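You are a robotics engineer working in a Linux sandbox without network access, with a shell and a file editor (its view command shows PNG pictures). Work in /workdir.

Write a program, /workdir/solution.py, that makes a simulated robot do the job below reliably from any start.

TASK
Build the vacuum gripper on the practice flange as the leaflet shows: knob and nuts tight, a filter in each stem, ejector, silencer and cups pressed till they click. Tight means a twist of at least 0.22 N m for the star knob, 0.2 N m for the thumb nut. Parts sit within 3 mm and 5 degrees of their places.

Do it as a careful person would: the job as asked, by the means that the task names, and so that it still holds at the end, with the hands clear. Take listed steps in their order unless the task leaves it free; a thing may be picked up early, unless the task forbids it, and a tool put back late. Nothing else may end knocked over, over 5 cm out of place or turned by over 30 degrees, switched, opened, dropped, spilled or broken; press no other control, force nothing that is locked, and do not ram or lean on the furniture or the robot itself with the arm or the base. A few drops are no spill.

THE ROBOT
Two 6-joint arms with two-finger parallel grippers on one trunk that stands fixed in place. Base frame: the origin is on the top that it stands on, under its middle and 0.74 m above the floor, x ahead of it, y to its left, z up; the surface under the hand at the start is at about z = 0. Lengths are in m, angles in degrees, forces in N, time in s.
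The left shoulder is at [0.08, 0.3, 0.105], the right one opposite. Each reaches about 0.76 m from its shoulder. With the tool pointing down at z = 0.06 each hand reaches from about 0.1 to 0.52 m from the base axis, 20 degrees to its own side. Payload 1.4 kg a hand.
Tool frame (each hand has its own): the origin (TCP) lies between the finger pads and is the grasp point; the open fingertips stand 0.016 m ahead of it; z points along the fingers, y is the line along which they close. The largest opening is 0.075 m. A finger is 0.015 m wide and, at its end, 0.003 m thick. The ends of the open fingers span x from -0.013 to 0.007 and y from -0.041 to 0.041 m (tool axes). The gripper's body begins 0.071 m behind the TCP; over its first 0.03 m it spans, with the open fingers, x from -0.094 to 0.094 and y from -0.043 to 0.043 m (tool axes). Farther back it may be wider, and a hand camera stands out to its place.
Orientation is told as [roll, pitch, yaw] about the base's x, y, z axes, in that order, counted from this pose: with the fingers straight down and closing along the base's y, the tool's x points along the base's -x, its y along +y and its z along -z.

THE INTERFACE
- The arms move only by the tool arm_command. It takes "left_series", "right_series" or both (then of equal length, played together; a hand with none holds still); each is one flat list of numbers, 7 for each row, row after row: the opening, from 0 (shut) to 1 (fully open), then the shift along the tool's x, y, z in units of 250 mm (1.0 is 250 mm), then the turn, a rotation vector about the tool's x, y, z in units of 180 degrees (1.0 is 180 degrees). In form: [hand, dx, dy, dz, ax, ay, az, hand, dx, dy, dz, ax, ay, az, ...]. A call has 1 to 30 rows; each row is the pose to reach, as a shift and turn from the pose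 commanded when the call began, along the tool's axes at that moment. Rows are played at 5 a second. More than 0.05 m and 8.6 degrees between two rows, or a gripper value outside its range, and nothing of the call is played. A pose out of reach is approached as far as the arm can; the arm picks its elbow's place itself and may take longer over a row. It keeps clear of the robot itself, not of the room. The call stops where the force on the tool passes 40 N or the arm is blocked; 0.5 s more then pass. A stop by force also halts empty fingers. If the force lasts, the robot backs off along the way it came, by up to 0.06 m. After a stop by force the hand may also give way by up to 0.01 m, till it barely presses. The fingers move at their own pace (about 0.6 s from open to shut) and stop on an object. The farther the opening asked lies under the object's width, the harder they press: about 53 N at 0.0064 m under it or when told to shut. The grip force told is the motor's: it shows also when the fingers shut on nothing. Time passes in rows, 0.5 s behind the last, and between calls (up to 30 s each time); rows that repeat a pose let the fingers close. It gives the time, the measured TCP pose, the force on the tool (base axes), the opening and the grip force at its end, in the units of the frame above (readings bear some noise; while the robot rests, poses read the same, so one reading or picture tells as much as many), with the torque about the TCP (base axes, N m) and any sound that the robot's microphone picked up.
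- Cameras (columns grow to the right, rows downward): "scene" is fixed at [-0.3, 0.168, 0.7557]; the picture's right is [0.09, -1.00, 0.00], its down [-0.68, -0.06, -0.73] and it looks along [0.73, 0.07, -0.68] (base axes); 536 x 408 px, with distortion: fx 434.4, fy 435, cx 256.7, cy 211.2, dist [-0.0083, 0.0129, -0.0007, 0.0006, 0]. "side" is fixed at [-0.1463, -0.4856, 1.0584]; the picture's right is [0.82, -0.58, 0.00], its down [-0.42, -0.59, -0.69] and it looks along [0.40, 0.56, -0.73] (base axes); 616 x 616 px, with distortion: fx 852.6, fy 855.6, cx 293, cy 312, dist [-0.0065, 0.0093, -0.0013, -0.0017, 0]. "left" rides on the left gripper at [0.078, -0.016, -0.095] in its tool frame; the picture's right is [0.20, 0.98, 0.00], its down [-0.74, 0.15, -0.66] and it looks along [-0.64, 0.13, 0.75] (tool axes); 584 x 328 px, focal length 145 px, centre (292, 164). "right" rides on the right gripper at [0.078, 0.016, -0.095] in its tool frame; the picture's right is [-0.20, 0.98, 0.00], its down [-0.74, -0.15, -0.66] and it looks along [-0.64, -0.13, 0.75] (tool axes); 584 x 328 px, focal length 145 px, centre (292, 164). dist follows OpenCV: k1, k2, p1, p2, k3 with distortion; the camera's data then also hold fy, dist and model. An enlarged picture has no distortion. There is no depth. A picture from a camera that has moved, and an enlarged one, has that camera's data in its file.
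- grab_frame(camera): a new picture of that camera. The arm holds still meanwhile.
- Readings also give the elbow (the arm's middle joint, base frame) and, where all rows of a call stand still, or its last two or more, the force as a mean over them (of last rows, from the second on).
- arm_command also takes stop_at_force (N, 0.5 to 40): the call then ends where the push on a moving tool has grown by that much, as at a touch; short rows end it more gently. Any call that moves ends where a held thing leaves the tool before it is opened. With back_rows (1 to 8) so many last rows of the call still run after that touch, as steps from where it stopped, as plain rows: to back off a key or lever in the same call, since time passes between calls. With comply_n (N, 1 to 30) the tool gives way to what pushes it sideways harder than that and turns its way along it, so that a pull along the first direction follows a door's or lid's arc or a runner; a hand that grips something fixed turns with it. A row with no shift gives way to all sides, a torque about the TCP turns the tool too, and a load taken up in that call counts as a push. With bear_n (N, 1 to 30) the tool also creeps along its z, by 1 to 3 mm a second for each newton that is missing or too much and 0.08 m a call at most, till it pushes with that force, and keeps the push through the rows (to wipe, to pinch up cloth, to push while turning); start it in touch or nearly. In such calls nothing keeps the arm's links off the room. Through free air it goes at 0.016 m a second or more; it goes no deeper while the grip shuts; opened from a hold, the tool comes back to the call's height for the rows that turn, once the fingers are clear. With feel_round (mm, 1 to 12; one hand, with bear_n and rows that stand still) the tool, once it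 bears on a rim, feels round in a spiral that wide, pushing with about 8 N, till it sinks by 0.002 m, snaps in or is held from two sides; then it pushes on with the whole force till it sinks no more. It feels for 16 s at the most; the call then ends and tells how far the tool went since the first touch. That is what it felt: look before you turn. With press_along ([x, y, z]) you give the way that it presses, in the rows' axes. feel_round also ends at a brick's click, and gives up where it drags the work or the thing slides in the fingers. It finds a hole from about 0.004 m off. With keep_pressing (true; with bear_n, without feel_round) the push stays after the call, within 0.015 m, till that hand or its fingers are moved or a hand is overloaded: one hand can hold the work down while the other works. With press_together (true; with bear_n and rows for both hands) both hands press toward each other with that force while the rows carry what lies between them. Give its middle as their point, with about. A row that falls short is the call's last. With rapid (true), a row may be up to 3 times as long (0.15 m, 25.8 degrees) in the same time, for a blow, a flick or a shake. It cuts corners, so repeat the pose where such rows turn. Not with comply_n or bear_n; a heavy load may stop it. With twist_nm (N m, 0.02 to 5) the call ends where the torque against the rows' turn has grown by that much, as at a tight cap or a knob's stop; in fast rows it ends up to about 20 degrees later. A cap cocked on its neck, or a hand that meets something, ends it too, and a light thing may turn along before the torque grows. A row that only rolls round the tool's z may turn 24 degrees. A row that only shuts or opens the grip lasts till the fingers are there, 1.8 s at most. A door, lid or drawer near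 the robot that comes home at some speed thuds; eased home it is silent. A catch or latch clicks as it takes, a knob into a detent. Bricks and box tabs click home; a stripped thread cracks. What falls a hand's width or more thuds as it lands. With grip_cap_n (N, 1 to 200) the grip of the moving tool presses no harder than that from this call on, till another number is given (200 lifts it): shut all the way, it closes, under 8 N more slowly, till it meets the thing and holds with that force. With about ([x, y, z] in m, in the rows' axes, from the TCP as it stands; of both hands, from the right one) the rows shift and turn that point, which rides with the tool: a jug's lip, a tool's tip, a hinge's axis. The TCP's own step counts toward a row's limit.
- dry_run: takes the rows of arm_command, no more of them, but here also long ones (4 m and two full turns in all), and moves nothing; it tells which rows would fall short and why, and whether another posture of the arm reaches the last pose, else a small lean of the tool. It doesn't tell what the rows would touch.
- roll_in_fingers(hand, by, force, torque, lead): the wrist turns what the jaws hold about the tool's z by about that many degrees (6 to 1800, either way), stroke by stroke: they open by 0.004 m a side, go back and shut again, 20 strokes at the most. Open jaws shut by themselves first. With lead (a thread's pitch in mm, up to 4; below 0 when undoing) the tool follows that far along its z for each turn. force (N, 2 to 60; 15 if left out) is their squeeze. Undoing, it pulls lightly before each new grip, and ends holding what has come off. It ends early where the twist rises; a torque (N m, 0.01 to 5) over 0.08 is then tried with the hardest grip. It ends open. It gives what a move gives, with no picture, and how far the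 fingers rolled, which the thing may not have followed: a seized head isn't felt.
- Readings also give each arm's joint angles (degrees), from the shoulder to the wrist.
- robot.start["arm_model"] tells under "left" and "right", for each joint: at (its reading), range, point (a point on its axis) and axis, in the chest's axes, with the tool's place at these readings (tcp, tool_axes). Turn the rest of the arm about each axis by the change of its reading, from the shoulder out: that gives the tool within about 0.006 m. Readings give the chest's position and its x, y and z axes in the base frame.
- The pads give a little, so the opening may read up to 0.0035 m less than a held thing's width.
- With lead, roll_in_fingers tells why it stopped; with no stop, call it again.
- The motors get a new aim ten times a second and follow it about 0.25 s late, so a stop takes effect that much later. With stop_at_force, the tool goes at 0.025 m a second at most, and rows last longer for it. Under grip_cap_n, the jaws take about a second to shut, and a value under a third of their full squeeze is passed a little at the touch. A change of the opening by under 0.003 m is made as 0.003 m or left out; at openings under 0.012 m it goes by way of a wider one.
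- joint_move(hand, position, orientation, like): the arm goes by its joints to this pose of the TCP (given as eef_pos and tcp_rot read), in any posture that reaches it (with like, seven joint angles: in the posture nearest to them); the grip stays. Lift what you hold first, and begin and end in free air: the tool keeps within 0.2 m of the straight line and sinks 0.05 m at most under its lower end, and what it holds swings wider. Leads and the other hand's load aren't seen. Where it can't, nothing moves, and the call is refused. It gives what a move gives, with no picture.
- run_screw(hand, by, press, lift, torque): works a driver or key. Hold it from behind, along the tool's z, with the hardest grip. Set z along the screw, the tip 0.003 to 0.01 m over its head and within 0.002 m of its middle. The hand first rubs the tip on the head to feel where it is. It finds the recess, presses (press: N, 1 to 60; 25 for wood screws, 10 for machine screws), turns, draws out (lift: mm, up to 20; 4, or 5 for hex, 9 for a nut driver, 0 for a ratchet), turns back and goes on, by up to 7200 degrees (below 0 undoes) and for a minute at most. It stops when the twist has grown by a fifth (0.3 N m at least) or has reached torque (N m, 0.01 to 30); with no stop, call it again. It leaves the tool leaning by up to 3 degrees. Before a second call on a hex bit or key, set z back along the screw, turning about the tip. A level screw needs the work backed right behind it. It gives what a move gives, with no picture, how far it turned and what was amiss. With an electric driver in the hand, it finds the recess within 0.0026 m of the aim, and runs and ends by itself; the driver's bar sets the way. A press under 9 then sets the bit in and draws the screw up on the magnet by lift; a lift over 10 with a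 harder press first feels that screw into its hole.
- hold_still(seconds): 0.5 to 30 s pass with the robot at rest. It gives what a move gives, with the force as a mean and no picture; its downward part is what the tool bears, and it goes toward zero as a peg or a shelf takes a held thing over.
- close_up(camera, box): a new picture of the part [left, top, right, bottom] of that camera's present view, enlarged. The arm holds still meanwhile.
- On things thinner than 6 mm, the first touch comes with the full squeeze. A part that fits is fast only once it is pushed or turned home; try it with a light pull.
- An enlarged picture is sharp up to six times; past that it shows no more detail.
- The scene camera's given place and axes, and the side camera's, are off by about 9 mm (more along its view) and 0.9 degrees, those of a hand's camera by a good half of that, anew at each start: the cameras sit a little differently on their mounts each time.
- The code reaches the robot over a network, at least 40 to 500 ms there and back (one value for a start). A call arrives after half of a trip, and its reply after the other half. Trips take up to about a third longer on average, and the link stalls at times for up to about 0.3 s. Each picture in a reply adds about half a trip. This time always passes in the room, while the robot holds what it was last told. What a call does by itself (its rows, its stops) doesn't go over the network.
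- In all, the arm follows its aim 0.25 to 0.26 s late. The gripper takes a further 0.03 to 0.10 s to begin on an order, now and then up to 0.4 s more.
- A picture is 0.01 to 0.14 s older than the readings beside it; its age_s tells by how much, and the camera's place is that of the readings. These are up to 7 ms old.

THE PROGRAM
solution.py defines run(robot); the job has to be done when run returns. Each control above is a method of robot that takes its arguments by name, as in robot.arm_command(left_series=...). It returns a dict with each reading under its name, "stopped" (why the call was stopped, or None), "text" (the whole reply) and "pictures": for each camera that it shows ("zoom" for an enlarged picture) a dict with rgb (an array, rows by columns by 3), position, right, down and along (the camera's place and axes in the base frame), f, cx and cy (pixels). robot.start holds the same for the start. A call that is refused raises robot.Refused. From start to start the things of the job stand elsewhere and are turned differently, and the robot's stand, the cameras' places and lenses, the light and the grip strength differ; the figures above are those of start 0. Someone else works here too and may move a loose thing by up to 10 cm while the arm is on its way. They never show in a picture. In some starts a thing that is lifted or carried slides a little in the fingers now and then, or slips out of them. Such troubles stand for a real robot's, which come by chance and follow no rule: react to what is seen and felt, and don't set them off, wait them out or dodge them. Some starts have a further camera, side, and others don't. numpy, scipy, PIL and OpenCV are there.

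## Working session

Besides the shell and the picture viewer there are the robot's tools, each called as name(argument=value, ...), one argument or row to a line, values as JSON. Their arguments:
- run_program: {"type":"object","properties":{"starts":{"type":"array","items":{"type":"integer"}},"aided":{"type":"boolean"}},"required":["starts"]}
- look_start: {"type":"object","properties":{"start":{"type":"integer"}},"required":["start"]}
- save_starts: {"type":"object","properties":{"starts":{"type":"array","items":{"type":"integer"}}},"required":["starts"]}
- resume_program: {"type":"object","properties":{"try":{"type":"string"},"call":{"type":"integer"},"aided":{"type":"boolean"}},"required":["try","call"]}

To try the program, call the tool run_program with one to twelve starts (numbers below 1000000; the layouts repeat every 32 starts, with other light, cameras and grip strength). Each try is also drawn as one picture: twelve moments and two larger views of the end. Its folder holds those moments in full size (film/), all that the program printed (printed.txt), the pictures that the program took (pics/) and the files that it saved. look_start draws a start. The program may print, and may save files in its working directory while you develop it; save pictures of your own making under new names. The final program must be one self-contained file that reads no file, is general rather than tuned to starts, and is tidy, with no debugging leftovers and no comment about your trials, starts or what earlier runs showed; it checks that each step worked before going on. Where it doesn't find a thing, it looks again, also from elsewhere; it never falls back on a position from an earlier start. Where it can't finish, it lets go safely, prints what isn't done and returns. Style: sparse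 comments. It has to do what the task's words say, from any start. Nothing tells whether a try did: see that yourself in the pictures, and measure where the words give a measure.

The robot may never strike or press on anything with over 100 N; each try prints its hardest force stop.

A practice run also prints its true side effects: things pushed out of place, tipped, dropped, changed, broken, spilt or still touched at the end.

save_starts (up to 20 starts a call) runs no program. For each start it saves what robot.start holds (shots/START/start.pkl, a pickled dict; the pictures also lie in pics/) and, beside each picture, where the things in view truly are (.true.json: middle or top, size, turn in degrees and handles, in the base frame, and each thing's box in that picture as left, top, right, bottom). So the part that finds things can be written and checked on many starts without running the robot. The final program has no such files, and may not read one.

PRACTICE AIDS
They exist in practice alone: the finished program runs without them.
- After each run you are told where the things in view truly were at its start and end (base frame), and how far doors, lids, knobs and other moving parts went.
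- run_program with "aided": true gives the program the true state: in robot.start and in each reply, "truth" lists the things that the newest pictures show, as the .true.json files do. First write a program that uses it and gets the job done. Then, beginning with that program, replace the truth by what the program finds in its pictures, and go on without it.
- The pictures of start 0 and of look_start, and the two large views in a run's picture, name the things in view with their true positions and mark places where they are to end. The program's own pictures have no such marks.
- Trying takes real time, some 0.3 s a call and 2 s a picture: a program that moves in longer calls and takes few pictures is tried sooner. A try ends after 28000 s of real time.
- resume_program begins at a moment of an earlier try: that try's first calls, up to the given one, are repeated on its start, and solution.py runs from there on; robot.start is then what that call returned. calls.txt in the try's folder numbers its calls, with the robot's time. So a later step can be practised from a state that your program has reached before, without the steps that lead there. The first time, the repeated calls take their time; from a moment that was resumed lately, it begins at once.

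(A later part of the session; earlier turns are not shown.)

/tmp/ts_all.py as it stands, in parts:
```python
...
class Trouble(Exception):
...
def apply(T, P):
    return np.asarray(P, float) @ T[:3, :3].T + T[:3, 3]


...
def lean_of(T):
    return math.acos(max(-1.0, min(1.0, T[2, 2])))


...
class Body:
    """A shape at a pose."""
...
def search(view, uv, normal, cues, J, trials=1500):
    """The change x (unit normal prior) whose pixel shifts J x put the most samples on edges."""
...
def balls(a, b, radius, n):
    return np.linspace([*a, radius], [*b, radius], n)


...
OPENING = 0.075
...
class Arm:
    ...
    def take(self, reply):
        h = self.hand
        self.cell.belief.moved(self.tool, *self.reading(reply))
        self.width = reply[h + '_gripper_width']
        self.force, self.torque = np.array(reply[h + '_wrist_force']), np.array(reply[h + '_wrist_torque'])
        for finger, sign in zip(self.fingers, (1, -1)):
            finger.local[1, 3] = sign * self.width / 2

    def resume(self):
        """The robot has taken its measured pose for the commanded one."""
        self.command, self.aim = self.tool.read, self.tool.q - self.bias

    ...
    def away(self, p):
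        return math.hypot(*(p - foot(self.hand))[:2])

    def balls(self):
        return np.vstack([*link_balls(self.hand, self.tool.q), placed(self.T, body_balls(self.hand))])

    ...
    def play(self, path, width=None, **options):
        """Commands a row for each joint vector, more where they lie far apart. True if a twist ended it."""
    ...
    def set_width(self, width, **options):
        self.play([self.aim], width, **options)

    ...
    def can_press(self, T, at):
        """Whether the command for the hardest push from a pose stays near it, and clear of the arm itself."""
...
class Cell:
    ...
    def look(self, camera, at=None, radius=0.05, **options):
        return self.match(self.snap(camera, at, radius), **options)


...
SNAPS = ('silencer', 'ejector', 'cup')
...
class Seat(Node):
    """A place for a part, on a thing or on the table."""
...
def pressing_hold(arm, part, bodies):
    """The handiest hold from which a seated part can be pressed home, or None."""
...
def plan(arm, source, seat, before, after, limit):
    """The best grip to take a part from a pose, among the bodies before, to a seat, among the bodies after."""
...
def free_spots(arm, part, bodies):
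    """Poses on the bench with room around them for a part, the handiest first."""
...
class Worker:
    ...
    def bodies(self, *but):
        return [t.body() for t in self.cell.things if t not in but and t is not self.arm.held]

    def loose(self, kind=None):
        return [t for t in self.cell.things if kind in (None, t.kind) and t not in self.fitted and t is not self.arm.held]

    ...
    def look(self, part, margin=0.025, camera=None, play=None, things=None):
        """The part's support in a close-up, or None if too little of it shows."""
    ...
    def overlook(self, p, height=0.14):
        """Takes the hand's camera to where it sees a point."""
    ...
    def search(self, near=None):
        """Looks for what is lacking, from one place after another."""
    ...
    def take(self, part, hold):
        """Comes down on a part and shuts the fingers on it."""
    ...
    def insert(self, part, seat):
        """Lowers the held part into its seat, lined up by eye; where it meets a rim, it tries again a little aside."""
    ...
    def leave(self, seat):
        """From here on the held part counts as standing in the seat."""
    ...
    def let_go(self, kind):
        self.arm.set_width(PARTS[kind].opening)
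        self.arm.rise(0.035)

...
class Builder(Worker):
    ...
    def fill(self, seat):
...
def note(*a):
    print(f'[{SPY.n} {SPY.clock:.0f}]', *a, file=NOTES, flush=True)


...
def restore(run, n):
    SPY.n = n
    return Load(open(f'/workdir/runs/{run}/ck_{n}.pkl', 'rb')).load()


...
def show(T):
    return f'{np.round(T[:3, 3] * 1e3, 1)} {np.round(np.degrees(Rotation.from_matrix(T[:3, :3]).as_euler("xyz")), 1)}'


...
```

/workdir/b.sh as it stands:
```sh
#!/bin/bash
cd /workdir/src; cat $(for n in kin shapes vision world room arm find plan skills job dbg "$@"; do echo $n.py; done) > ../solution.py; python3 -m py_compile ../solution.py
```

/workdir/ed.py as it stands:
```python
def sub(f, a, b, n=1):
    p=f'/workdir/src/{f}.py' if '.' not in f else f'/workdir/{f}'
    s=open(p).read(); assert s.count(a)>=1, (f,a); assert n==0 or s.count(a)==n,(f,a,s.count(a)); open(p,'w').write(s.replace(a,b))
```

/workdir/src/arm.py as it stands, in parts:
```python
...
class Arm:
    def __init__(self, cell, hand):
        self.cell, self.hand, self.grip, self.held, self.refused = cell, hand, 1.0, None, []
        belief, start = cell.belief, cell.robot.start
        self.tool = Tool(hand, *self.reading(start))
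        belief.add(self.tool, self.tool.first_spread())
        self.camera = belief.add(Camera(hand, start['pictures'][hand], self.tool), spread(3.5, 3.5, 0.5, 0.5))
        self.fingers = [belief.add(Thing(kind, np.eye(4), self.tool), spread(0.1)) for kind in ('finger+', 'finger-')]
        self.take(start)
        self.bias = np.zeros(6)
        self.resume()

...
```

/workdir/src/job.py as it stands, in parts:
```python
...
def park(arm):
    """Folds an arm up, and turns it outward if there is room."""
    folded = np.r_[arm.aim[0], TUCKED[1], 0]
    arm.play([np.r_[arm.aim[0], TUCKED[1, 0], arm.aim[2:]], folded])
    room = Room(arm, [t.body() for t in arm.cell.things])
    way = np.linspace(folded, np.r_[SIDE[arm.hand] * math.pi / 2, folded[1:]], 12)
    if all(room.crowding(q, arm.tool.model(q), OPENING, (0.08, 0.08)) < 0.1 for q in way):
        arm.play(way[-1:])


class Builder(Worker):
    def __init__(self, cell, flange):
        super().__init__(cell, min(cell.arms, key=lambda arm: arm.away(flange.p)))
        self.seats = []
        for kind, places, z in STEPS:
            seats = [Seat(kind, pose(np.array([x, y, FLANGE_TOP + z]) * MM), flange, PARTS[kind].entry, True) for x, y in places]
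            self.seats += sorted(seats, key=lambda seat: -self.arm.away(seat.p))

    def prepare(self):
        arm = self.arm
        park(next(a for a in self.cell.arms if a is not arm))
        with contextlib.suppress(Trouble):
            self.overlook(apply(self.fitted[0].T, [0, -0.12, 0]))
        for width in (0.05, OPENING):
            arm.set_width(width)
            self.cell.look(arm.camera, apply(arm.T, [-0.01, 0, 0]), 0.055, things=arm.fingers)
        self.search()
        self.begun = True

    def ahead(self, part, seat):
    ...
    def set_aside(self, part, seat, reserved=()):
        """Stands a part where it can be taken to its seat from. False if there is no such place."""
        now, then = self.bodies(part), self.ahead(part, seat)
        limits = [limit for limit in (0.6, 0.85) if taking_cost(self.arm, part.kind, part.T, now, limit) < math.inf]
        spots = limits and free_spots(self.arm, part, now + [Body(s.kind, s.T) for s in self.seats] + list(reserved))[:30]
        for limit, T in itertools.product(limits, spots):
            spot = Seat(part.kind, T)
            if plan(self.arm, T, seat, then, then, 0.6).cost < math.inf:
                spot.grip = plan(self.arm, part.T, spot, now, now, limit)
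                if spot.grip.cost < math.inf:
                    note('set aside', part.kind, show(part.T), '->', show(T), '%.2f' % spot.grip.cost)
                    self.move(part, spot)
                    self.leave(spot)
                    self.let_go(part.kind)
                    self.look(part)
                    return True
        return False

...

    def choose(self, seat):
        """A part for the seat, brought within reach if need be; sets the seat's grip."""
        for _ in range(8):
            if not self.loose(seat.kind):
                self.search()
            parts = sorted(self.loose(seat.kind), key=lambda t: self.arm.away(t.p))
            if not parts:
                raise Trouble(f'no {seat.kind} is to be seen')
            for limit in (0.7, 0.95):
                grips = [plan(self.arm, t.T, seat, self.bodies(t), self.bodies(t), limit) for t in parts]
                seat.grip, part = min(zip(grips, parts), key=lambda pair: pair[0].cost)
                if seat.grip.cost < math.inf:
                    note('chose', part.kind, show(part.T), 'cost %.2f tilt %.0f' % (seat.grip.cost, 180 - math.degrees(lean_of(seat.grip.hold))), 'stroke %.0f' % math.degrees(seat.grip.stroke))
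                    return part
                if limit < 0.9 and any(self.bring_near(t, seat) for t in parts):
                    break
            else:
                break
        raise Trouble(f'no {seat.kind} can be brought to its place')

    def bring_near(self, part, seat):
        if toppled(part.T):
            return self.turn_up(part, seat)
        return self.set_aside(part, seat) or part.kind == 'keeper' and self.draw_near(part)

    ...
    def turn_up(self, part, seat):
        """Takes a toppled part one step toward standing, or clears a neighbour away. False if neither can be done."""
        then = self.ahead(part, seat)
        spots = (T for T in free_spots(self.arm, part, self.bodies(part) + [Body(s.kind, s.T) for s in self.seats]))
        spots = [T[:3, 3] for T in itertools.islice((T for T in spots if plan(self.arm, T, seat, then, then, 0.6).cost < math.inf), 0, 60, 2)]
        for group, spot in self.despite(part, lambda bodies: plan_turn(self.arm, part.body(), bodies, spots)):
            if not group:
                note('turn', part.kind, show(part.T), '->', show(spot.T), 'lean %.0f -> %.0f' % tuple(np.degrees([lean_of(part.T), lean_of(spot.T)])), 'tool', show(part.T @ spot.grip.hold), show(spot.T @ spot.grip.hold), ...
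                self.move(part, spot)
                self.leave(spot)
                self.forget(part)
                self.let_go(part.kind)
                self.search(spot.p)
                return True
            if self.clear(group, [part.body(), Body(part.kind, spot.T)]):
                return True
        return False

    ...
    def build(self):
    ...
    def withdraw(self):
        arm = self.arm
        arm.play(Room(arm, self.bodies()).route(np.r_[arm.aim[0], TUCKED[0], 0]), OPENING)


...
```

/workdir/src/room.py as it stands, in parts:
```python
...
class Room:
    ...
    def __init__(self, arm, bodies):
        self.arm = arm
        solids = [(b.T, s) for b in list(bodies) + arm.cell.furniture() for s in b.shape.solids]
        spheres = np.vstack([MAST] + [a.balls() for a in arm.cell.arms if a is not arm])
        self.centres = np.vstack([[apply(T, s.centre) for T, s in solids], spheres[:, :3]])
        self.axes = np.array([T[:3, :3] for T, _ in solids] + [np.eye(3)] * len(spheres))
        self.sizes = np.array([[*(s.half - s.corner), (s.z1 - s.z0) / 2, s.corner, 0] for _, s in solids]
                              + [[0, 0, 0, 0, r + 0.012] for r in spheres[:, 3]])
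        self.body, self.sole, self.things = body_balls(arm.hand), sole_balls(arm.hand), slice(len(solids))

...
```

```bash
cd /workdir && cat src/x.py src/y.py; cat ed.py; grep -v "candidate\|route\|   look\|stroke\|guess\|patch\|loosened\|  at " runs/052_start103/notes.txt | cut -c1-170 | grep -A12 "STOP.*left the tool\|left the fingers" | head -120
```

```text
def main(robot):
    cell = Cell(robot); b = Builder(cell, find_flange(cell)); b.prepare(); arm = b.arm
    room = Room(arm, b.bodies())
    fin = np.array([(x, y, z) for z, x0, x1, y0, y1 in FINGER for x in (x0, x1) for y in (-y1, y1)]) * MM
    box = np.array([(x, y, z) for x in (-94, 8) for y in (-43, 43) for z in (-71, -101)]) * MM
    for tilt, roll in ((0, 0), (55, 0), (66, 0), (-45, 0), (-56, 0), (72, 90), (72, -90), (80, 90), (66, 60), (66, -60)):
        best = (math.inf, None)
        for x, y, slew in itertools.product(np.arange(0.2, 0.75, 0.04), np.arange(-0.1, 0.62, 0.04), np.radians([0, 45, -45, 90, -90])):
            p = np.array([x, y, 0.0])
            T = pose(p, tool_axes(arm.bearing(p) + slew, math.radians(tilt)) @ rz(math.radians(roll)))
            B = placed(T, np.vstack([FINGER_BALLS, body_balls(arm.hand)])); T = raised(T, -(B[:, 2] - B[:, 3]).min()); B = placed(T, np.vstack([FINGER_BALLS, body_balls(arm.hand)]))
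            if room.gaps(B).min() < 0.03: continue
            s = room.strain(raised(T, 0.02), 0, (0, 0.03), best[0]) + 0.05 * abs(slew)
            if s < best[0] and arm.tool.joints_for(raised(T, -0.03)) is not None: best = (s, T)
        if best[0] > 0.9: print(tilt, roll, 'no place', best[0]); continue
        T = best[1]
        try:
            b.go(raised(T, 0.04), 0.0); arm.set_width(0); arm.settle(raised(T, 0.02), 0.001)
            for c in [arm.camera] + cell.fixed: cell.look(c, arm.tool.p, 0.12)
            arm.settle(raised(T, 0.012), 0.001); out = []
            for h in np.arange(0.008, -0.035, -0.003):
                arm.line(raised(T, h), 0.003); miss = arm.T[2, 3] - T[2, 3] - h
                B = placed(arm.T, body_balls(arm.hand))
                out.append((h * 1e3, miss * 1e3, arm.force[2], apply(arm.T, fin)[:, 2].min() * 1e3, apply(arm.T, box)[:, 2].min() * 1e3, (B[-1, 2] - B[-1, 3]) * 1e3, (B[:16, 2] - B[:16, 3]).min() * 1e3, 180 - math.degrees(lean_of(arm.T))))
                if len(out) > 3 and abs(min(out[-1][3:7]) - min(out[-3][3:7])) < 2.0: break
            print(tilt, roll, np.round(T[:3, 3], 2), 'h miss fz finger box camball palmballs tilt'); print(np.array(out)[-5:].round(1))
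            arm.rise(0.06)
        except Trouble as t: print(tilt, roll, t); arm.rise(0.06)


FETCH = ('keeper',)
def main(robot):
    cell = Cell(robot); b = Builder(cell, find_flange(cell)); b.prepare(); checkpoint(b, b.seats[0])
    for _ in range(3):
        try:
            b.make_room(); break
        except Trouble as t:
            print(t); note('TROUBLE', t); b.recover(b.seats[7])
    print('left out of reach:', [(t.kind, show(t.T)) for t in b.loose('keeper') if t.kind in PARTS and b.out_of_reach(t)])
    b.withdraw()
def sub(f, a, b, n=1):
    p=f'/workdir/src/{f}.py' if '.' not in f else f'/workdir/{f}'
    s=open(p).read(); assert s.count(a)>=1, (f,a); assert n==0 or s.count(a)==n,(f,a,s.count(a)); open(p,'w').write(s.replace(a,b))
[129 176] STOP None stopped in row 9 (left hand): the held thing left the tool; the commanded pose is now the measured one
[129 176] TROUBLE the arm stopped (stopped in row 9 (left hand): the held thing left the tool; the commanded pose is now the measured one)
[140 184] found stray filter [236.7 -83.2  -0.3] [0. 0. 0.]
[145 196] take frame [-1.11  0.94  0.88] [0.  0.1 0.4]
[146 197] took frame 0.0478 [ 3.   0.  18.9] [180.   22.1   0. ]
[149 200] lifted [ 2.7  0.1 19.2] [179.9  22.1  -0. ] [ 0.5  1.1 -2.6]
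[167 227] inspect frame 0.92 [0.  0.2 1.1] [ 0.2 -0.1  0. ]
[167 227] ===== knob 1 real 316 cpu 30
[175 242] take knob [-0.41  0.75 -0.37] [-0.5 -0.1  1.5]
[176 244] took knob 0.0346 [ 3.1 -0.  20.6] [-179.5  -15.9  178.3]
[179 246] lifted [ 2.6  0.1 20.8] [-179.7  -16.2  178.3] [ 0.9 -0.1 -1.1]
[245 406] STOP None stopped in row 14 (left hand): the torque grew by the amount asked; the commanded pose is now the measured one
[252 413] tight [0.15 0.19 0.3  0.35 0.44 0.55 0.58]
--
[293 469] STOP None stopped in row 3 (left hand): the held thing left the tool; the commanded pose is now the measured one
[293 469] TROUBLE the arm stopped (stopped in row 3 (left hand): the held thing left the tool; the commanded pose is now the measured one)
[303 477] found stray stem [457.6  88.9  23. ] [0. 0. 0.]
[310 490] take stem [-0.71 -0.32 -1.63] [ 1.4 -3.   1. ]
[311 491] took stem 0.0208 [ 4.3 -0.  34.1] [170.    1.3 -82.9]
[314 494] lifted [ 3.8 -0.4 33.8] [170.   2. -83.] [ 0.9  0.  -1.1]
[327 511] inspect stem 0.86 [ 0.3 -0.1  0.2] [ 0.4  0.2 45.3]
[327 511] ===== stem 4 real 632 cpu 44
[334 524] take stem [-1.51 -1.59 -0.51] [ 0.6 -0.9  0.2]
[335 525] took stem 0.0206 [ 6.5 -0.  33.5] [164.3   3.7 -77. ]
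[338 528] lifted [ 6.3 -0.5 32.6] [164.3   4.9 -77.3] [0.  0.4 0.1]
[348 539] inspect stem 0.85 [ 0.1 -0.3  0. ] [ 0.2 -0.1 10.6]
[348 539] ===== stem 5 real 671 cpu 46
--
[438 661] STOP None stopped in row 4 (left hand): the held thing left the tool; the commanded pose is now the measured one
[438 661] TROUBLE the arm stopped (stopped in row 4 (left hand): the held thing left the tool; the commanded pose is now the measured one)
[446 666] found stray nut [78.8  8.4 16.2] [ 180.    0. -180.]
[451 674] take nut [-0.54  0.48  2.46] [ 0.2  0.1 -0.2]
[452 675] took nut 0.0246 [ 3.2 -0.  19. ] [-158.1   -1.1   92.7]
[455 677] lifted [ 2.8  0.2 19.1] [-157.5   -1.2   92.7] [ 0.  -0.2 -1.6]
[536 849] STOP None stopped in row 16 (left hand): the torque grew by the amount asked; the commanded pose is now the measured one
[550 863] tight [0.24 0.17 0.25 0.23 0.44 0.38 0.39 0.41 0.52]
[554 867] inspect nut 0.76 [ 0.  -0.  -0.1] [  0.8   0.3 -75.4]
[554 867] ===== nut 9 real 1114 cpu 64
[554 867] turn nut [78.5  8.4 16.2] [180.   0. 180.] -> [129.2  32.5  15.4] [163.3  77.5  87.4] lean 180 -> 102 tool [82.5  8.7 16.9] [-180.   -34.  -176.4] [129.3  32.4 
[560 907] take nut [-0.75  0.38 -0.19] [ 0.5 -0.1  2.9]
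[561 908] took nut 0.0243 [ 3.1 -0.   3.3] [ -2.5 -34.2   4.4]
--
[584 938] STOP None stopped in row 4 (left hand): the held thing left the tool; the commanded pose is now the measured one
[584 938] TROUBLE the arm stopped (stopped in row 4 (left hand): the held thing left the tool; the commanded pose is now the measured one)
[593 945] found stray nut [175.4  62.5  16.2] [-180.    0. -180.]
[593 945] turn nut [175.4  62.5  16.2] [-180.    0. -180.] -> [131.2  24.9  16. ] [-180.     0.  -176.4] lean 180 -> 180 tool [175.4  62.5  15.2] [180.    0.  100.9] [131
[600 985] take nut [ 0.26 -0.2  -0.51] [0.2 0.3 0.6]
[601 986] took nut 0.0246 [-0.3 -0.  -0.5] [ -0.    0.  -79.1]
[602 988] TROUBLE the nut left the fingers
[611 996] found stray nut [175.3  64.   16.2] [-180.    0. -180.]
[611 996] turn nut [175.3  64.   16.2] [-180.    0. -180.] -> [131.2  24.9  16. ] [-180.     0.   168.5] lean 180 -> 180 tool [175.3  64.   15.2] [180.   0. 116.] [131.2 
[617 1032] take nut [-0.32  0.32 -0.89] [0.1 0.4 0.3]
[618 1034] took nut 0.0245 [ 0.3 -0.  -0. ] [  0.  -0. -64.]
[621 1036] lifted [-0.2  0.2  0.7] [  1.   -0.6 -64. ] [-0.2  0.9 -0.3]
[633 1048] found stray nut [129.6  26.7  16.4] [-180.    0. -180.]
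[633 1048] turn nut [129.6  26.7  16.4] [-180.    0. -180.] -> [129.3  32.4  15.4] [130.7  71.4  53.7] lean 180 -> 102 tool [133.2  27.6  17.1] [-180.   -32.  -165.7] [12
[638 1085] take nut [0.42 0.36 0.59] [0.9 0.8 2.4]
[639 1086] took nut 0.0245 [ 2.4 -0.   1.7] [ -8.7 -30.8  16.7]
[642 1089] lifted [2.7 0.1 2.1] [ -8.8 -30.7  16.7] [-0.3 -0.6 -0.6]
[654 1106] found stray nut [125.5  26.3  13.3] [ -4.5  89.6 -77.1]
[654 1106] turn nut [125.5  26.3  13.3] [ -4.5  89.6 -77.1] -> [123.5  26.9  12.5] [ -4.5  89.6 -20. ] lean 90 -> 90 tool [129.3  14.1  20.4] [180.   -6.  107.4] [135.8  
--
[1042 1787] STOP None stopped in row 6 (left hand): the held thing left the tool; the commanded pose is now the measured one
[1042 1787] TROUBLE the arm stopped (stopped in row 6 (left hand): the held thing left the tool; the commanded pose is now the measured one)
[1051 1795] found stray cup [242.3  86.1   0.3] [0. 0. 0.]
[1059 1810] take cup [-1.05  1.08 -0.62] [ 1.4 -0.5  0.6]
[1060 1812] took cup 0.036 [ 7.8 -0.  27.4] [-162.8  -14.1  128.3]
[1063 1815] lifted [ 7.1 -0.6 28.7] [-162.6  -13.6  128.4] [ 0.3  0.6 -0.6]
[1075 1834] press 19 [ 0.7 -0.3 18. ] 0.0397 []
[1076 1835] press 21.5 [-0.3  0.3 20.7] 0.0397 []
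[1077 1836] HEARD snap None
[1077 1836] press 24 [-1.6  1.4 21.9] 0.0397 ['snap']
[1081 1839] inspect cup 1.00 [-0.1  0.3 -0.4] [ -0.    0.1 163.8]
[1081 1839] ===== cup 19 real 2289 cpu 333
[1086 1846] take cup [-0.04 -0.22  0.55] [-0.3 -1.   0.6]
```

```bash
cd /workdir && grep -v "candidate\|route\|   look\|stroke\|guess\|patch\|  at " runs/052_start103/notes.txt | cut -c1-170 | awk '/\[1[0-4][0-9] /' | head -40; grep -n "filter" runs/052_start103/notes.txt | grep -v "look\|candidate" | cut -c1-150 | head -40
```

```text
[103 135]    loosened nut 0.58 -> 0.58
[106 142] take nut [ 0.44 -0.27 -0.54] [0.  0.3 0.1]
[107 143] took nut 0.0245 [-1.7  0.  21.1] [177.2   5.6 153.6]
[110 146]    loosened nut 0.68 -> 0.68
[110 146] lifted [-1.8  0.3 20.5] [177.    5.5 153.6] [ 1.1  0.1 -0.3]
[112 148]    loosened nut 0.72 -> 0.75
[117 155]    loosened nut 0.60 -> 0.61
[117 155] set aside filter [453.  137.1   4. ] [  -0.1    0.  -140.7] -> [236.7 -80.3   0. ] [  0.    0.  -65.1] 0.27
[119 162]    loosened tray 0.62 -> 0.77
[122 165] take filter [ 0.62  0.76 -1.21] [-1.   0.2  0. ]
[123 166] took filter 0.0106 [ 6.5  0.  33. ] [165.6   7.6 -62.7]
[126 169] lifted [ 6.4 -0.2 32.5] [165.8   7.9 -62.8] [-1.1  0.1 -0.9]
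[129 176] STOP None stopped in row 9 (left hand): the held thing left the tool; the commanded pose is now the measured one
[129 176] TROUBLE the arm stopped (stopped in row 9 (left hand): the held thing left the tool; the commanded pose is now the measured one)
[140 184] found stray filter [236.7 -83.2  -0.3] [0. 0. 0.]
[145 196] take frame [-1.11  0.94  0.88] [0.  0.1 0.4]
[146 197] took frame 0.0478 [ 3.   0.  18.9] [180.   22.1   0. ]
[149 200] lifted [ 2.7  0.1 19.2] [179.9  22.1  -0. ] [ 0.5  1.1 -2.6]
128:[117 155] set aside filter [453.  137.1   4. ] [  -0.1    0.  -140.7] -> [236.7 -80.3   0. ] [  0.    0.  -65.1] 0.27
133:[122 165] take filter [ 0.62  0.76 -1.21] [-1.   0.2  0. ]
134:[123 166] took filter 0.0106 [ 6.5  0.  33. ] [165.6   7.6 -62.7]
144:[135 181]    patch filter [412. -22.  15.] 0.53
145:[135 181]    patch filter [234. -86.  15.] 0.45
146:[135 181]    patch filter [320. -44.  15.] 0.10
159:[140 184] found stray filter [236.7 -83.2  -0.3] [0. 0. 0.]
719:[848 1487] ===== filter 12 real 1957 cpu 310
720:[848 1487] chose filter [377.6  76.1   4.5] [  -0.4   -0.  -140.4] cost 0.37 tilt 28 stroke 0
724:[853 1494] take filter [-0.97  0.36  0.05] [ 0.4 -0.3  0.4]
725:[854 1495] took filter 0.0106 [10.6  0.  30.7] [153.    7.  -76.5]
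729:[859 1501]    loosened filter 0.66 -> 0.68
731:[862 1505]    loosened filter 0.59 -> 0.59
733:[865 1511]    loosened filter 0.64 -> 0.65
739:[873 1523]    loosened filter 0.61 -> 0.62
741:[875 1527]    loosened filter 0.66 -> 0.66
747:[881 1534] inspect filter 0.87 [-0.2 -0.1  0.2] [ 0.1  0.1 27.9]
748:[881 1534] ===== filter 13 real 2009 cpu 313
749:[881 1534] chose filter [340.4  45.7   4.6] [  -0.5   -0.  -140.4] cost 0.27 tilt 16 stroke 0
753:[887 1543] take filter [ 0.24 -0.12  0.97] [-1.4  0.6  0.1]
754:[888 1544] took filter 0.0106 [ 5.3  0.  30.9] [164.    2.3 -82.1]
758:[893 1550]    loosened filter 0.76 -> 0.78
766:[907 1573] inspect filter 0.92 [-0.   0.1  0.3] [-0.2  0.1 44.4]
767:[907 1573] ===== filter 14 real 2041 cpu 316
768:[907 1573] chose filter [235.9 -83.5  -0.2] [0. 0. 0.] cost 0.27 tilt 16 stroke 0
770:[909 1577]    loosened filter 0.72 -> 0.72
772:[912 1582]    loosened filter 0.72 -> 0.74
774:[915 1588] take filter [0.59 1.72 0.53] [0.1 0.9 0.2]
775:[916 1590] took filter 0.0106 [ 7.6  0.  31.5] [-165.2   -6.7  113.8]
779:[921 1595]    loosened filter 0.73 -> 0.73
787:[935 1618] inspect filter 0.83 [-0.2 -0.1  0. ] [  0.    0.3 179.6]
788:[935 1618] ===== filter 15 real 2076 cpu 317
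789:[935 1618] chose filter [414.7 107.    4.7] [  -0.5   -0.1 -140.3] cost 0.51 tilt 10 stroke 0
793:[942 1631] take filter [0.11 0.11 0.65] [ 0.  -0.1 -0.1]
794:[943 1632] took filter 0.0102 [ 3.7  0.  31.2] [ 176.2   -9.4 -157.9]
798:[948 1639]    loosened filter 0.64 -> 0.70
806:[960 1657] inspect filter 0.95 [-0.   0.   1.1] [ -0.1   0.1 100.3]
```

```bash
cd /workdir && cat src/find.py
```

```text
# ---------------------------------------------------------------- finding things

COUNTS = {'frame': 1, 'tray': 1, 'keeper': 2, 'cup': 4, 'knob': 1, 'nut': 2, 'stem': 4, 'filter': 4, 'silencer': 1, 'ejector': 1}

# For each kind that stands on the table: its colour, and the height (mm) at which its outline is sought.
STOCK = {'flange': ('dark', 7), 'frame': ('blue', 14), 'tray': ('wood', 13), 'keeper': ('dark', 14), 'cup': ('green', 20),
         'knob': ('dark', 11), 'nut': ('yellow', 11)}
POCKETS = ([('stem', (48 * k - 96, 25, TRAY_TOP)) for k in range(4)] + [('filter', (48 * k - 96, -25, 4)) for k in range(4)]
           + [('silencer', (96, -25, TRAY_TOP)), ('ejector', (96, 25, TRAY_TOP))])
RED_AT = {'frame': (PORT_AT, 0, FRAME_THICK), 'tray': (96, 25, 30)}
OBLONG = ('flange', 'frame', 'tray', 'keeper')

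# Coloured patches on the leaflet, in mm from its middle.
PRINT = {'green': [(83, -80), (166, -80), (83, -131), (166, -131), (-40, -69), (-61, -86), (7, -88), (-11, -106), (-113, -64)],
         'blue': [(-77, 84), (-54, 76), (-31, 68), (110, -105), (136, -105)], 'dark': [(-183, 69), (-122, 62), (-150, 52), (55, 80)]}


def grown(image, by):
    return cv2.dilate(np.float32(image), np.ones((2 * by + 1,) * 2))


def sharpness(view):
    """Above 0 at edges, but not in soft shadows or in the picture's grain."""
    fine, coarse = (np.linalg.norm(view.slope(WHITE, blur), axis=2) for blur in (1, 3))
    return fine - 0.5 * coarse - 0.012 - 2 * np.percentile(fine, 35)


def colour_map(view, colour):
    """From 1 where the picture has that colour to -1 where it hasn't. Pale things stand out only by their edges."""
    image = cv2.GaussianBlur(view.image, (0, 0), 0.7)
    level = image.mean(2)
    r, g, b = np.moveaxis(image / (level[..., None] + 0.05), 2, 0)
    tint = np.abs(r - b) + np.abs(g - (r + b) / 2)
    excess = {'blue': lambda: b - r - 0.5, 'green': lambda: g - (r + b) / 2 - 0.3, 'red': lambda: r - g - 0.8, 'wood': lambda: r - b - 0.25,
              'yellow': lambda: np.minimum((r + g) / 2 - b - 0.55, 0.8 - r + g),
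              'dark': lambda: np.minimum(0.5 - level, 0.4 - tint),
              'pale': lambda: np.minimum(grown(np.minimum(level - 0.45, 0.35 - tint), 3), 8 * grown(sharpness(view), 1))}[colour]()
    return np.clip(excess / 0.1, -1, 1)


def sample(view, image, P):
    C = apply(inv(view.T), P)
    uv = np.where(C[..., 2:] > 0.03, view.pixels(C), -9).clip(-9, 9999).astype(np.float32)
    return cv2.remap(image, uv, None, cv2.INTER_LINEAR)


def template(kind, yaw, pitch):
    """Weights that add up to 1/2 over a kind's coloured outline and to -1/2 over a ring round it."""
    shape = SHAPES[kind]
    n = int((shape.radius + 0.022) / pitch)
    P = np.dstack([*np.meshgrid(*[np.arange(-n, n + 1) * pitch] * 2), np.zeros((2 * n + 1,) * 2)]) @ rz(yaw)
    own, other = np.zeros((2, 2 * n + 1, 2 * n + 1), bool)
    for solid in shape.solids:
        mask = own if solid.cue == STOCK[kind][0] else other
        mask |= solid.inside(P + solid.centre[2] * UP)
    away = cv2.distanceTransform(np.uint8(~own), cv2.DIST_L2, 3) * pitch
    ring, own = (away > 0.008) & (away < 0.022), own & ~other
    return np.float32(own / own.sum() - ring / ring.sum()) / 2


def on_bench(flange, P):
    """Whether points lie where parts can stand, and not behind the leaflet with its pictures of them."""
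    x, y, _ = np.moveaxis(apply(inv(flange.T), P), -1, 0)
    return (np.abs(x) < 0.65) & (y > -0.45) & (y < np.where(np.abs(x) < 0.24, 0.19, 0.3))


def candidates(cell, view, kind, most=4):
    """Poses at which the view seems to show a new thing of that kind, the likeliest first."""
    colour, height = STOCK[kind]
    known = [t.body() for t in cell.things] + cell.hands()
    covered = cv2.dilate(np.uint8(view.outlines([p for b in known for p in b.pieces()]) | view.blocked), np.ones((3, 3)))
    pitch = max(0.003, SHAPES[kind].radius / 22)
    x, y = np.meshgrid(np.arange(-0.05, 1.05, pitch), np.arange(-0.85, 0.85, pitch))
    P = np.dstack([x, y, np.full_like(x, height * MM)])
    signs = sample(view, np.where(covered, np.float32(0), colour_map(view, colour)), P)
    signs *= view.T[2, 3] > 0.35 * np.linalg.norm(P - view.T[:3, 3], axis=2)
    yaws = np.radians(np.arange(0, 180, 7.5)) if kind in OBLONG else [0.0]
    scores = np.array([cv2.filter2D(signs, -1, template(kind, yaw, pitch), borderType=cv2.BORDER_CONSTANT) for yaw in yaws])
    score = scores.max(0)
    for flange in cell.all('flange'):
        score *= on_bench(flange, P)
    found, taken = [], [t.p for t in cell.all(kind)]
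    while len(found) < most:
        for p in taken:
            score[np.hypot(x - p[0], y - p[1]) < max(0.035, 0.7 * SHAPES[kind].radius)] = 0
        k = np.unravel_index(score.argmax(), score.shape)
        if score[k] < (0.4 if kind == 'tray' else 0.5):
            break
        found.append(pose([x[k], y[k], 0], rz(yaws[scores[:, k[0], k[1]].argmax()])))
        note('   candidate', kind, show(found[-1]), '%.2f' % score[k])
        taken = [P[k]]
    return found


def right_way(cell, view, kind, T):
    """Of a pose and its half turn: the flange faces the robot, and frame and tray have a red end."""
    def merit(T):
        if kind == 'flange':
            return T[:2, 1] @ T[:2, 3]
        patch = np.mgrid[-12:13:3, -12:13:3, 0:1][..., 0].T * MM + np.array(RED_AT[kind]) * MM
        return sample(view, red, apply(T, patch)).mean() + 0.05 * T[:3, 0] @ cell.all('flange')[0].T[:3, 0]
    red = colour_map(view, 'red')
    return max(T, T @ pose(R=rz(math.pi)), key=merit) if kind == 'flange' or kind in RED_AT else T


def confirm(cell, camera, kind, T):
    """Takes a thing in, if a close-up shows its edges."""
    view = cell.snap(camera, T[:3, 3], SHAPES[kind].radius + 0.025)
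    T = right_way(cell, view, kind, T)
    if kind == 'keeper':
        thing = cell.add(kind, raised(T, REST_TOP * MM / 2), None, spread(4, 6, 2, 5))
    else:
        thing = cell.add(kind, T, None, spread(4, 0.2, 0.1, 5 * (kind in OBLONG)))
    cell.belief.sighted(thing, camera, kind in OBLONG)
    fit = cell.fit(view, [thing])
    draw(fit, [thing])
    twice = any(np.linalg.norm(t.p - fit.bodies[0].T[:3, 3]) < 0.02 for t in cell.all(kind)[:-1])
    if twice or fit.support[0] < 0.6 or fit.count[0] < (150 if kind == 'flange' else 80 if kind in OBLONG else 50):
        cell.forget(thing)
        return None
    cell.belief.accept(fit)
    return thing


def find_leaflet(view, flange):
    """How well the leaflet's print fits the view, and the pose in the flange's frame at which it does."""
    shifts = np.mgrid[-0.12:0.14:0.004, 0.2:0.34:0.004, 0:1].reshape(3, -1, 1).transpose(1, 2, 0)
    maps = {colour: cv2.GaussianBlur((colour_map(view, colour) + 1) / 2 * ~view.blocked, (0, 0), 1) for colour in PRINT}
    best = 0.0, None
    for yaw in np.radians(np.arange(-8, 9)):
        turned = pose(R=rz(yaw)) @ LEAFLET
        score = np.hstack([sample(view, maps[colour], apply(flange.T, shifts + apply(turned, np.pad(points, ((0, 0), (0, 1))) * MM)))
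                           for colour, points in PRINT.items()]).mean(1)
        if score.max() > best[0]:
            best = score.max(), pose(shifts[score.argmax(), 0], rz(yaw))
    return best


# Round kinds, which may topple: their colour, the leans (degrees) at which they come to rest, the lean from which they
# safely drop into such a pose, and the heights (mm) at which they can be pinched.
Rests = collections.namedtuple('Rests', 'colour leans slack waists')
RESTS = {'stem': Rests('pale', (0, 95, 180), 7, (25, 11, 35)), 'filter': Rests('pale', (0, 90), 12, (14, 20, 6)),
         'silencer': Rests('yellow', (0, 90, 180), 3, (19, 27, 7)), 'ejector': Rests('red', (0, 90, 180), 3, (19, 27, 7)),
         'knob': Rests('dark', (0, 90, 180, 50), 12, (12,)), 'nut': Rests('yellow', (0, 90, 180, 56), 12, (12,)),
         'cup': Rests('green', (0, 90, 180), 15, (20,))}


def resting(kind, R, p, floor):
    """The pose of a part that rests, turned by R, on a floor with its middle over p."""
    body = Body(kind, pose(R=R))
    return pose([*(p - body.middle())[:2], floor - body.floor()], R)


def stray_patches(cell, view, kind, most=4):
    """Points at which the view shows a patch of a kind's colour that no known thing explains."""
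    colour, shape, pitch = RESTS[kind].colour, SHAPES[kind], 0.002
    solids = [(apply(t.T, s.outline[0]), isinstance(s, Slab) and s.cue != colour) for t in cell.things for s in t.shape.solids]
    known = [points for points, floor in solids if not floor] + [apply(t.T, mark[1]) for t in cell.things for mark in t.shape.marks]
    known += [p for b in cell.hands() + cell.furniture() if b.kind != 'wall' for p in b.pieces()]
    x, y = np.meshgrid(np.arange(-0.05, 1.05, pitch), np.arange(-0.85, 0.85, pitch))
    P = np.dstack([x, y, np.full_like(x, 0.015)])
    signs, covered, floors = (sample(view, cv2.GaussianBlur(np.float32(image), (0, 0), 1), P) for image in (
        (colour_map(view, colour) + 1) / 2, view.outlines(known) | view.blocked, view.outlines([points for points, floor in solids if floor])))
    signs *= (1 - grown(covered, 1)) * (1 - (colour == 'pale') * grown(floors, 1) * grown(1 - floors, 1))
    signs *= view.T[2, 3] > 0.35 * np.linalg.norm(P - view.T[:3, 3], axis=2)
    size = math.sqrt(shape.radius * (shape.top - shape.bottom) / 2) / pitch
    score = (cv2.GaussianBlur(signs, (0, 0), 0.6 * size) - cv2.GaussianBlur(signs, (0, 0), 2 * size)) * on_bench(cell.all('flange')[0], P)
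    found = []
    while len(found) < most and score.max() > 0.08:
        k = np.unravel_index(score.argmax(), score.shape)
        found.append(P[k])
        note('   patch', kind, P[k] * 1e3, '%.2f' % score[k])
        score[np.hypot(x - x[k], y - y[k]) < 2.5 * size * pitch] = 0
    return found


def resting_poses(cell, view, kind, p):
    """The poses in which a part that shows at a point may rest on the table or on a plate, or stand in a hole."""
    uv = view.project(p)
    plates = [(t, s, round(t.p[2] + s.z1, 3)) for t in cell.things for s in t.shape.solids if isinstance(s, Slab)]
    for lean, floor in itertools.product(np.radians(RESTS[kind].leans), {0} | {top for *_, top in plates}):
        middle = view.on_level(uv, floor + Body(kind, resting(kind, ry(lean), p, 0)).middle()[2])
        top, under = max([(0, '')] + [(top, t.kind) for t, s, top in plates if s.inside(apply(inv(t.T), middle))])
        if top == floor:
            for yaw in np.radians(np.arange(0, 360, 30)) if 0 < lean < 3 else [0]:
                yield resting(kind, rz(yaw) @ ry(lean), middle, floor)
            if under in ('tray', 'frame') and not lean and kind not in STOCK:
                for R in [np.eye(3)] + [rz(yaw) @ ry(0.35) for yaw in np.radians(np.arange(0, 360, 60)) if kind == 'filter']:
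                    yield resting(kind, R, middle, floor - 0.01)


def resting_spread(body, xy, z, pitch, yaw):
    """Spread of a round part that turns about its middle, but not about its own axis; from mm and degrees."""
    if abs(body.T[2, 2]) > 0.99:
        return spread(xy, 0.4)
    axes = np.radians([pitch * unit(np.cross(UP, body.T[:3, 2])), yaw * UP])
    return np.hstack([spread(xy, z)[:, :3], turns(axes, body.T[:3, 3] - body.middle())])


def identify(cell, camera, kind, p, least=8):
    """Takes a close-up, and fits the pose that best explains what shows near a point; None if none does."""
    view = cell.snap(camera, p, 0.045)
    others = [t.body() for t in cell.in_view(view)] + cell.hands()

    def ranked(poses, doubt, bar):
        fits = [Fit(view, [body], resting_spread(body, *doubt), others) for body in (Body(kind, T) for T in poses)]
        return sorted(((fit.count[0] * (fit.support[0] - bar), k, fit) for k, fit in enumerate(fits) if fit.count[0] > 30), reverse=True)

    rough = [fit.bodies[0] for *_, fit in ranked(resting_poses(cell, view, kind, p), (10, 2, 6, 10), 0.3)[:3]]
    if not rough:
        return None
    propped = [entry for entry in ranked([body.T for body in rough], (4, 2, 6, 10), 0.68) if entry[2].bodies[0].floor() > -0.002]
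    flat = ranked(resting_poses(cell, view, kind, rough[0].middle()), (4, 0.4, 1, 10), 0.6)
    for merit, _, fit in propped[:1] + flat[:2]: note('     guess', '%.2f/%d %.0f' % (fit.support[0], fit.count[0], merit), fit.bodies[0].middle() * 1e3, 'lean %.0f yaw %.0f' % (math.degrees(lean_of(fit.bodies[0].T)), math.degrees(math.atan2(*fit.bodies[0].T[1::-1, 2]))))
    return max(propped + flat + [(least, 0, None)], key=lambda entry: entry[0])[2]


def admit(cell, fit):
    """Takes in the part that a close-up was identified as."""
    body = fit.bodies[0]
    thing = cell.add(body.kind, body.T, None, resting_spread(body, 2, 0.7, 1, 4))
    cell.belief.sighted(thing, fit.view.camera, toppled(body.T))
    cell.match(fit.view, things=[thing])
```

```bash
cd /workdir && cat > /tmp/e.py <<'E'
import sys; sys.path.insert(0,'/workdir')
from ed import sub
sub('arm', "self.cell, self.hand, self.grip, self.held, self.refused = cell, hand, 1.0, None, []",
    "self.cell, self.hand, self.grip, self.held, self.parked, self.refused = cell, hand, 1.0, None, False, []")
sub('room', "[a.balls() for a in arm.cell.arms if a is not arm])", "[a.balls() for a in arm.cell.arms if a.parked and a is not arm])")
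sub('job', """        arm.play(way[-1:])

""", """        arm.play(way[-1:])
    arm.parked = True

""")
sub('job', """        super().__init__(cell, min(cell.arms, key=lambda arm: arm.away(flange.p)))
""", """        self.main, self.helper = sorted(cell.arms, key=lambda arm: arm.away(flange.p))
        super().__init__(cell, self.main)
""")
sub('job', """    def prepare(self):
        arm = self.arm
        park(next(a for a in self.cell.arms if a is not arm))
        with contextlib.suppress(Trouble):
            self.overlook(apply(self.fitted[0].T, [0, -0.12, 0]))
        for width in (0.05, OPENING):
            arm.set_width(width)
            self.cell.look(arm.camera, apply(arm.T, [-0.01, 0, 0]), 0.055, things=arm.fingers)
        self.search()
        self.begun = True
""", """    def use(self, arm):
        \"\"\"Parks the other arm, and lets this one's camera find its own fingers and the bench.\"\"\"
        other = self.helper if arm is self.main else self.main
        if other.parked:
            return
        if other is self.arm:
            self.withdraw()
        park(other)
        if abs(arm.aim[0]) > 1.5:
            arm.play([np.r_[0, arm.aim[1:]]])
        self.arm, arm.parked = arm, False
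        with contextlib.suppress(Trouble):
            self.overlook(apply(self.fitted[0].T, [0, -0.12, 0]))
        for width in (0.05, OPENING):
            arm.set_width(width)
            self.cell.look(arm.camera, apply(arm.T, [-0.01, 0, 0]), 0.055, things=arm.fingers)
        if self.begun:
            self.cell.look(arm.camera)

    def prepare(self):
        self.use(self.main)
        self.search()
        self.begun = True
""")
sub('job', """        spots = limits and free_spots(self.arm, part, now + [Body(s.kind, s.T) for s in self.seats] + list(reserved))[:30]
        for limit, T in itertools.product(limits, spots):
            spot = Seat(part.kind, T)
            if plan(self.arm, T, seat, then, then, 0.6).cost < math.inf:
""", """        spots = limits and free_spots(self.main, part, now + [Body(s.kind, s.T) for s in self.seats] + list(reserved))[:30]
        for limit, T in itertools.product(limits, spots):
            spot = Seat(part.kind, T)
            if plan(self.main, T, seat, then, then, 0.6).cost < math.inf:
""")
sub('job', """        spots = (T for T in free_spots(self.arm, part, self.bodies(part) + [Body(s.kind, s.T) for s in self.seats]))
        spots = [T[:3, 3] for T in itertools.islice((T for T in spots if plan(self.arm, T, seat, then, then, 0.6).cost < math.inf), 0, 60, 2)]
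""", """        spots = free_spots(self.main, part, self.bodies(part) + [Body(s.kind, s.T) for s in self.seats])
        spots = [T[:3, 3] for T in itertools.islice((T for T in spots if plan(self.main, T, seat, then, then, 0.6).cost < math.inf), 0, 60, 2)]
""")
old=open('/workdir/src/job.py').read()
a=old.index("    def choose(self, seat):"); b=old.index("    def bring_near(")
new='''    def handiest(self, parts, seat, limit):
        """The part that is best taken to a seat, or None; sets the seat's grip."""
        grips = [plan(self.arm, t.T, seat, self.bodies(t), self.bodies(t), limit) for t in parts]
        seat.grip, part = min(zip(grips, parts), key=lambda pair: pair[0].cost)
        if seat.grip.cost < math.inf: note('chose', self.arm.hand, part.kind, show(part.T), 'cost %.2f tilt %.0f' % (seat.grip.cost, 180 - math.degrees(lean_of(seat.grip.hold))), 'stroke %.0f' % math.degrees(seat.grip.stroke))
        return part if seat.grip.cost < math.inf else None

    def choose(self, seat):
        """A part for the seat, brought within reach if need be; the other arm helps where the main one cannot get at any."""
        for _ in range(8):
            self.use(self.main)
            if not self.loose(seat.kind):
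                self.search()
            parts = sorted(self.loose(seat.kind), key=lambda t: self.arm.away(t.p))
            if not parts:
                raise Trouble(f'no {seat.kind} is to be seen')
            part = self.handiest(parts, seat, 0.7)
            if not part and any(self.bring_near(t, seat) for t in parts):
                continue
            part, parts = part or self.handiest(parts, seat, 0.95), [t for t in parts if self.helper.away(t.p) < 0.62]
            if parts and not part:
                self.use(self.helper)
                self.overlook(parts[0].p)
                self.cell.look(self.arm.camera)
                part = self.handiest(parts, seat, 0.7)
            if part:
                return part
            if not any(self.bring_near(t, seat) for t in parts):
                break
        raise Trouble(f'no {seat.kind} can be brought to its place')

'''
open('/workdir/src/job.py','w').write(old[:a]+new+old[b:])
E
python3 /tmp/e.py && cat > src/r.py <<'E'


def main(robot):
    import json
    run_, n = open('/workdir/resume.txt').read().split()
    b = restore(run_, int(n)); b.cell.robot = robot
    for a in b.cell.arms:
        if not hasattr(a, 'parked'): a.parked = a is not b.arm
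    if not hasattr(b, 'main'): b.main, b.helper = b.arm, next(a for a in b.cell.arms if a is not b.arm)
    try:
        b.build(); print('built')
    except Trouble as t:
        print('giving up', t)
    b.withdraw()
E
echo "052_start101 543" > resume.txt; ./b.sh r; sed -n 540,546p runs/052_start101/calls.txt
```

```text
540 1070.0 s arm_command
541 1070.2 s close_up
542 1071.1 s close_up
543 1072.0 s close_up
544 1073.8 s arm_command
545 1074.8 s arm_command
546 1076.6 s arm_command
```

resume_program(
  try="052_start101",
  call=543,
)

```text
start 101: the program ran to its end; ended at 1169 s after 60 calls; force stops 0; side effects: none; picture: runs/053_start101/film.png
truly, at the start (base frame, m): gripper frame middle [0.236, 0.434, 0.02], turned -84.0 degrees; cup stem middle [0.459, -0.042, 0.029], turned -91.0 degrees; filter middle [0.409, -0.041, 0.016], turned -91.0 degrees; cup stem middle [0.458, -0.09, 0.029], turned -91.0 degrees; filter middle [0.408, -0.088, 0.016], turned -91.0 degrees; cup stem middle [0.457, -0.138, 0.029], turned -91.0 degrees; filter middle [0.407, -0.136, 0.016], turned -91.0 degrees; cup stem middle [0.455, -0.186, 0.029], turned -91.0 degrees; filter middle [0.405, -0.184, 0.016], turned -91.0 degrees; keeper plate middle [0.363, 0.485, 0.016], turned -6.0 degrees; keeper plate middle [0.435, 0.478, 0.016], turned -6.0 degrees; star knob middle [0.193, 0.05, 0.008], turned -60.0 degrees; suction cup middle [0.17, -0.024, 0.018], turned -64.0 degrees; suction cup middle [0.21, -0.096, 0.018], turned -94.0 degrees; suction cup middle [0.196, -0.177, 0.018], turned -75.0 degrees; suction cup middle [0.29, -0.259, 0.018], turned -59.0 degrees
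truly, at the end (base frame, m): gripper frame middle [0.285, 0.153, 0.062], turned -90.0 degrees; cup stem middle [0.335, 0.066, 0.073], turned -91.0 degrees; filter middle [0.409, -0.04, 0.016], turned -91.0 degrees; cup stem middle [0.235, 0.065, 0.073], turned -100.0 degrees; filter middle [0.408, -0.088, 0.016], turned -91.0 degrees; cup stem middle [0.335, 0.239, 0.073], turned -57.0 degrees; filter middle [0.407, -0.136, 0.016], turned -91.0 degrees; cup stem middle [0.235, 0.239, 0.073], turned -106.0 degrees; filter middle [0.405, -0.184, 0.016], turned -91.0 degrees; keeper plate middle [0.285, 0.066, 0.066], turned -90.0 degrees; keeper plate middle [0.285, 0.239, 0.066], turned -90.0 degrees; star knob middle [0.285, 0.152, 0.066], turned -57.0 degrees; suction cup middle [0.17, -0.024, 0.018], turned -64.0 degrees; suction cup middle [0.21, -0.096, 0.018], turned -94.0 degrees; suction cup middle [0.196, -0.177, 0.018], turned -75.0 degrees; suction cup middle [0.29, -0.259, 0.018], turned -59.0 degrees
ejector: a pose lies out of reach
ejector: a pose lies out of reach
ejector: a pose lies out of reach
ejector: a pose lies out of reach
ejector: a pose lies out of reach
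ejector: a pose lies out of reach
ejector: a pose lies out of reach
ejector: a pose lies out of reach
giving up the ejector could not be fitted
calls 603 real 113 cpu 6
```

```bash
cd /workdir && cut -c1-220 runs/053_start101/notes.txt | head -50; head -20 runs/053_start101/texts.txt | cut -c1-200
```

```text
[543 0] ===== ejector 11 real 0 cpu 1
[543 0] route [(0, 7)] cost 3 worst 0.00
[547 1083] route [(0, 7)] cost 12 worst 0.00
[550 1088]    look right fing68/173 fing80/126 x2 4 
[552 1090]    look right fing88/118 fing74/127 x2 7 
[553 1090]    look right flan85/236 keep85/122 keep52/131 knob67/112 nut52/61 fram91/240 nut83/112 stem76/65 stem89/85 stem75/68 stem58/78 sile84/96 x2 4 
[553 1090] route [(0, 7)] cost 12 worst 0.20
[555 1095]    look right tray98/164 filt70/37 filt100/38 filt100/36 filt100/37 ejec97/134 x2 6 
[555 1095] chose right ejector [ 452.6 -235.7   14.1] [ -0.3   0.1 -91.7] cost 0.27 tilt 16 stroke 0
[555 1095] route [(0, 7)] cost 2 worst 0.00
[557 1097]    look right tray100/57 filt75/12 filt84/38 ejec93/137 x2 8 
[559 1099]    look right tray100/28 ejec76/145 x2 5 
[561 1104] take ejector [-0.53 -0.18  0.97] [0.3 0.  0.4]
[562 1105] took ejector 0.0206 [ 5.2  0.  28.3] [164.4   3.  -79.4]
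[565 1108]    look right tray100/27 ejec85/128 x2 4 
[565 1108] lifted [ 4.7 -0.1 28.1] [163.6   2.8 -79.3] [ 0.6  1.2 -1. ]
[565 1108] route [(0, 8), (8, 7)] cost 13 worst 0.27
[567 1112]    look right flan94/139 keep67/116 keep88/63 knob75/74 nut87/108 fram96/226 nut98/81 stem89/101 stem40/27 stem88/87 sile66/92 ejec91/130 x2 3 
[569 1115]    loosened ejector 0.69 -> 0.71
[569 1115]    look right flan96/62 keep78/23 keep100/12 knob80/67 nut87/41 fram94/123 nut78/46 sile41/56 ejec68/131 x2 5 
[572 1122]    loosened ejector 0.67 -> 0.38
[572 1122]    look right flan91/59 keep90/20 keep100/15 knob81/70 nut83/37 fram89/121 nut82/46 sile39/56 ejec67/135 x2 5 
[573 1126]   at [ 0.1 -0.5 14.3] [-0.1  0.  50.4] [-0.7  0.8  0.2]
[574 1128]   at [-0.5  0.2  1.1] [-0.2  0.  50.4] [ 0.   0.6 -0.4]
[575 1130]   at [-0.5  0.5  0.9] [ 0.6  0.1 50.5] [-0.8 -1.   0.4]
[578 1134] regrip [-2.   0.6 29. ] [180.   10.  164.2]
[578 1134] TROUBLE a pose lies out of reach
[581 1139] TROUBLE a pose lies out of reach
[584 1144] TROUBLE a pose lies out of reach
[587 1147] TROUBLE a pose lies out of reach
[590 1151] TROUBLE a pose lies out of reach
[593 1155] TROUBLE a pose lies out of reach
[596 1159] TROUBLE a pose lies out of reach
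[599 1163] TROUBLE a pose lies out of reach
[602 1166] route [(0, 7)] cost 7 worst 0.00
544 1073.7 arm_command {} None 
545 1075.7 arm_command {} None 
546 1079.5 arm_command {} None 
547 1082.7 arm_command {} None 
548 1086.7 arm_command {} None 
549 1087.9 arm_command {} None 
550 None close_up {'camera': 'right', 'box': [195, 115, 409, 235]} None 2.73 times; it has an f, cx and cy of its own
551 1089.7 arm_command {} None 
552 None close_up {'camera': 'right', 'box': [199, 116, 410, 234]} None 2.77 times; it has an f, cx and cy of its own
553 None grab_frame {'camera': 'right'} None taken
554 1094.6 arm_command {} None 
555 None grab_frame {'camera': 'right'} None taken
556 1096.8 arm_command {} None 
557 None close_up {'camera': 'right', 'box': [185, 51, 402, 173]} None 2.69 times; it has an f, cx and cy of its own
558 1098.7 arm_command {} None 
559 None close_up {'camera': 'right', 'box': [239, 101, 346, 161]} None 5.46 times; it has an f, cx and cy of its own
560 1100.6 arm_command {} None 
561 1103.6 arm_command {} None 
562 1104.8 arm_command {'grip_cap_n': 200} None 
563 1106.4 arm_command {} None 
```

```bash
cd /workdir && cat > /tmp/e.py <<'E'
import sys; sys.path.insert(0,'/workdir')
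from ed import sub
sub('job', """    def fill(self, seat):
        arm = self.arm
        if not seat.part:""", """    def fill(self, seat):
        if not seat.part:""")
sub('job', """            if seat.kind in SNAPS and not arm.can_press(arm.T, seat.p):
                self.leave(seat)
                self.let_go(seat.kind)
                hold = pressing_hold(arm, part, self.bodies())
                note('regrip', hold is not None and show(hold))
                if hold is not None:
                    seat.grip = seat.grip._replace(hold=hold)
        if not arm.held:
            self.take(seat.part, seat.grip.hold)
""", """            if seat.kind in SNAPS and not self.arm.can_press(self.arm.T, seat.p):
                self.leave(seat)
                self.let_go(seat.kind)
        if not self.arm.held:
            hold = pressing_hold(self.arm, seat.part, self.bodies()) if seat.kind in SNAPS else None
            note('regrip', hold is not None and show(hold))
            if hold is not None:
                seat.grip = seat.grip._replace(hold=hold)
            self.take(seat.part, seat.grip.hold)
""")
E
python3 /tmp/e.py && ./b.sh r
```

```text
(no output)
```

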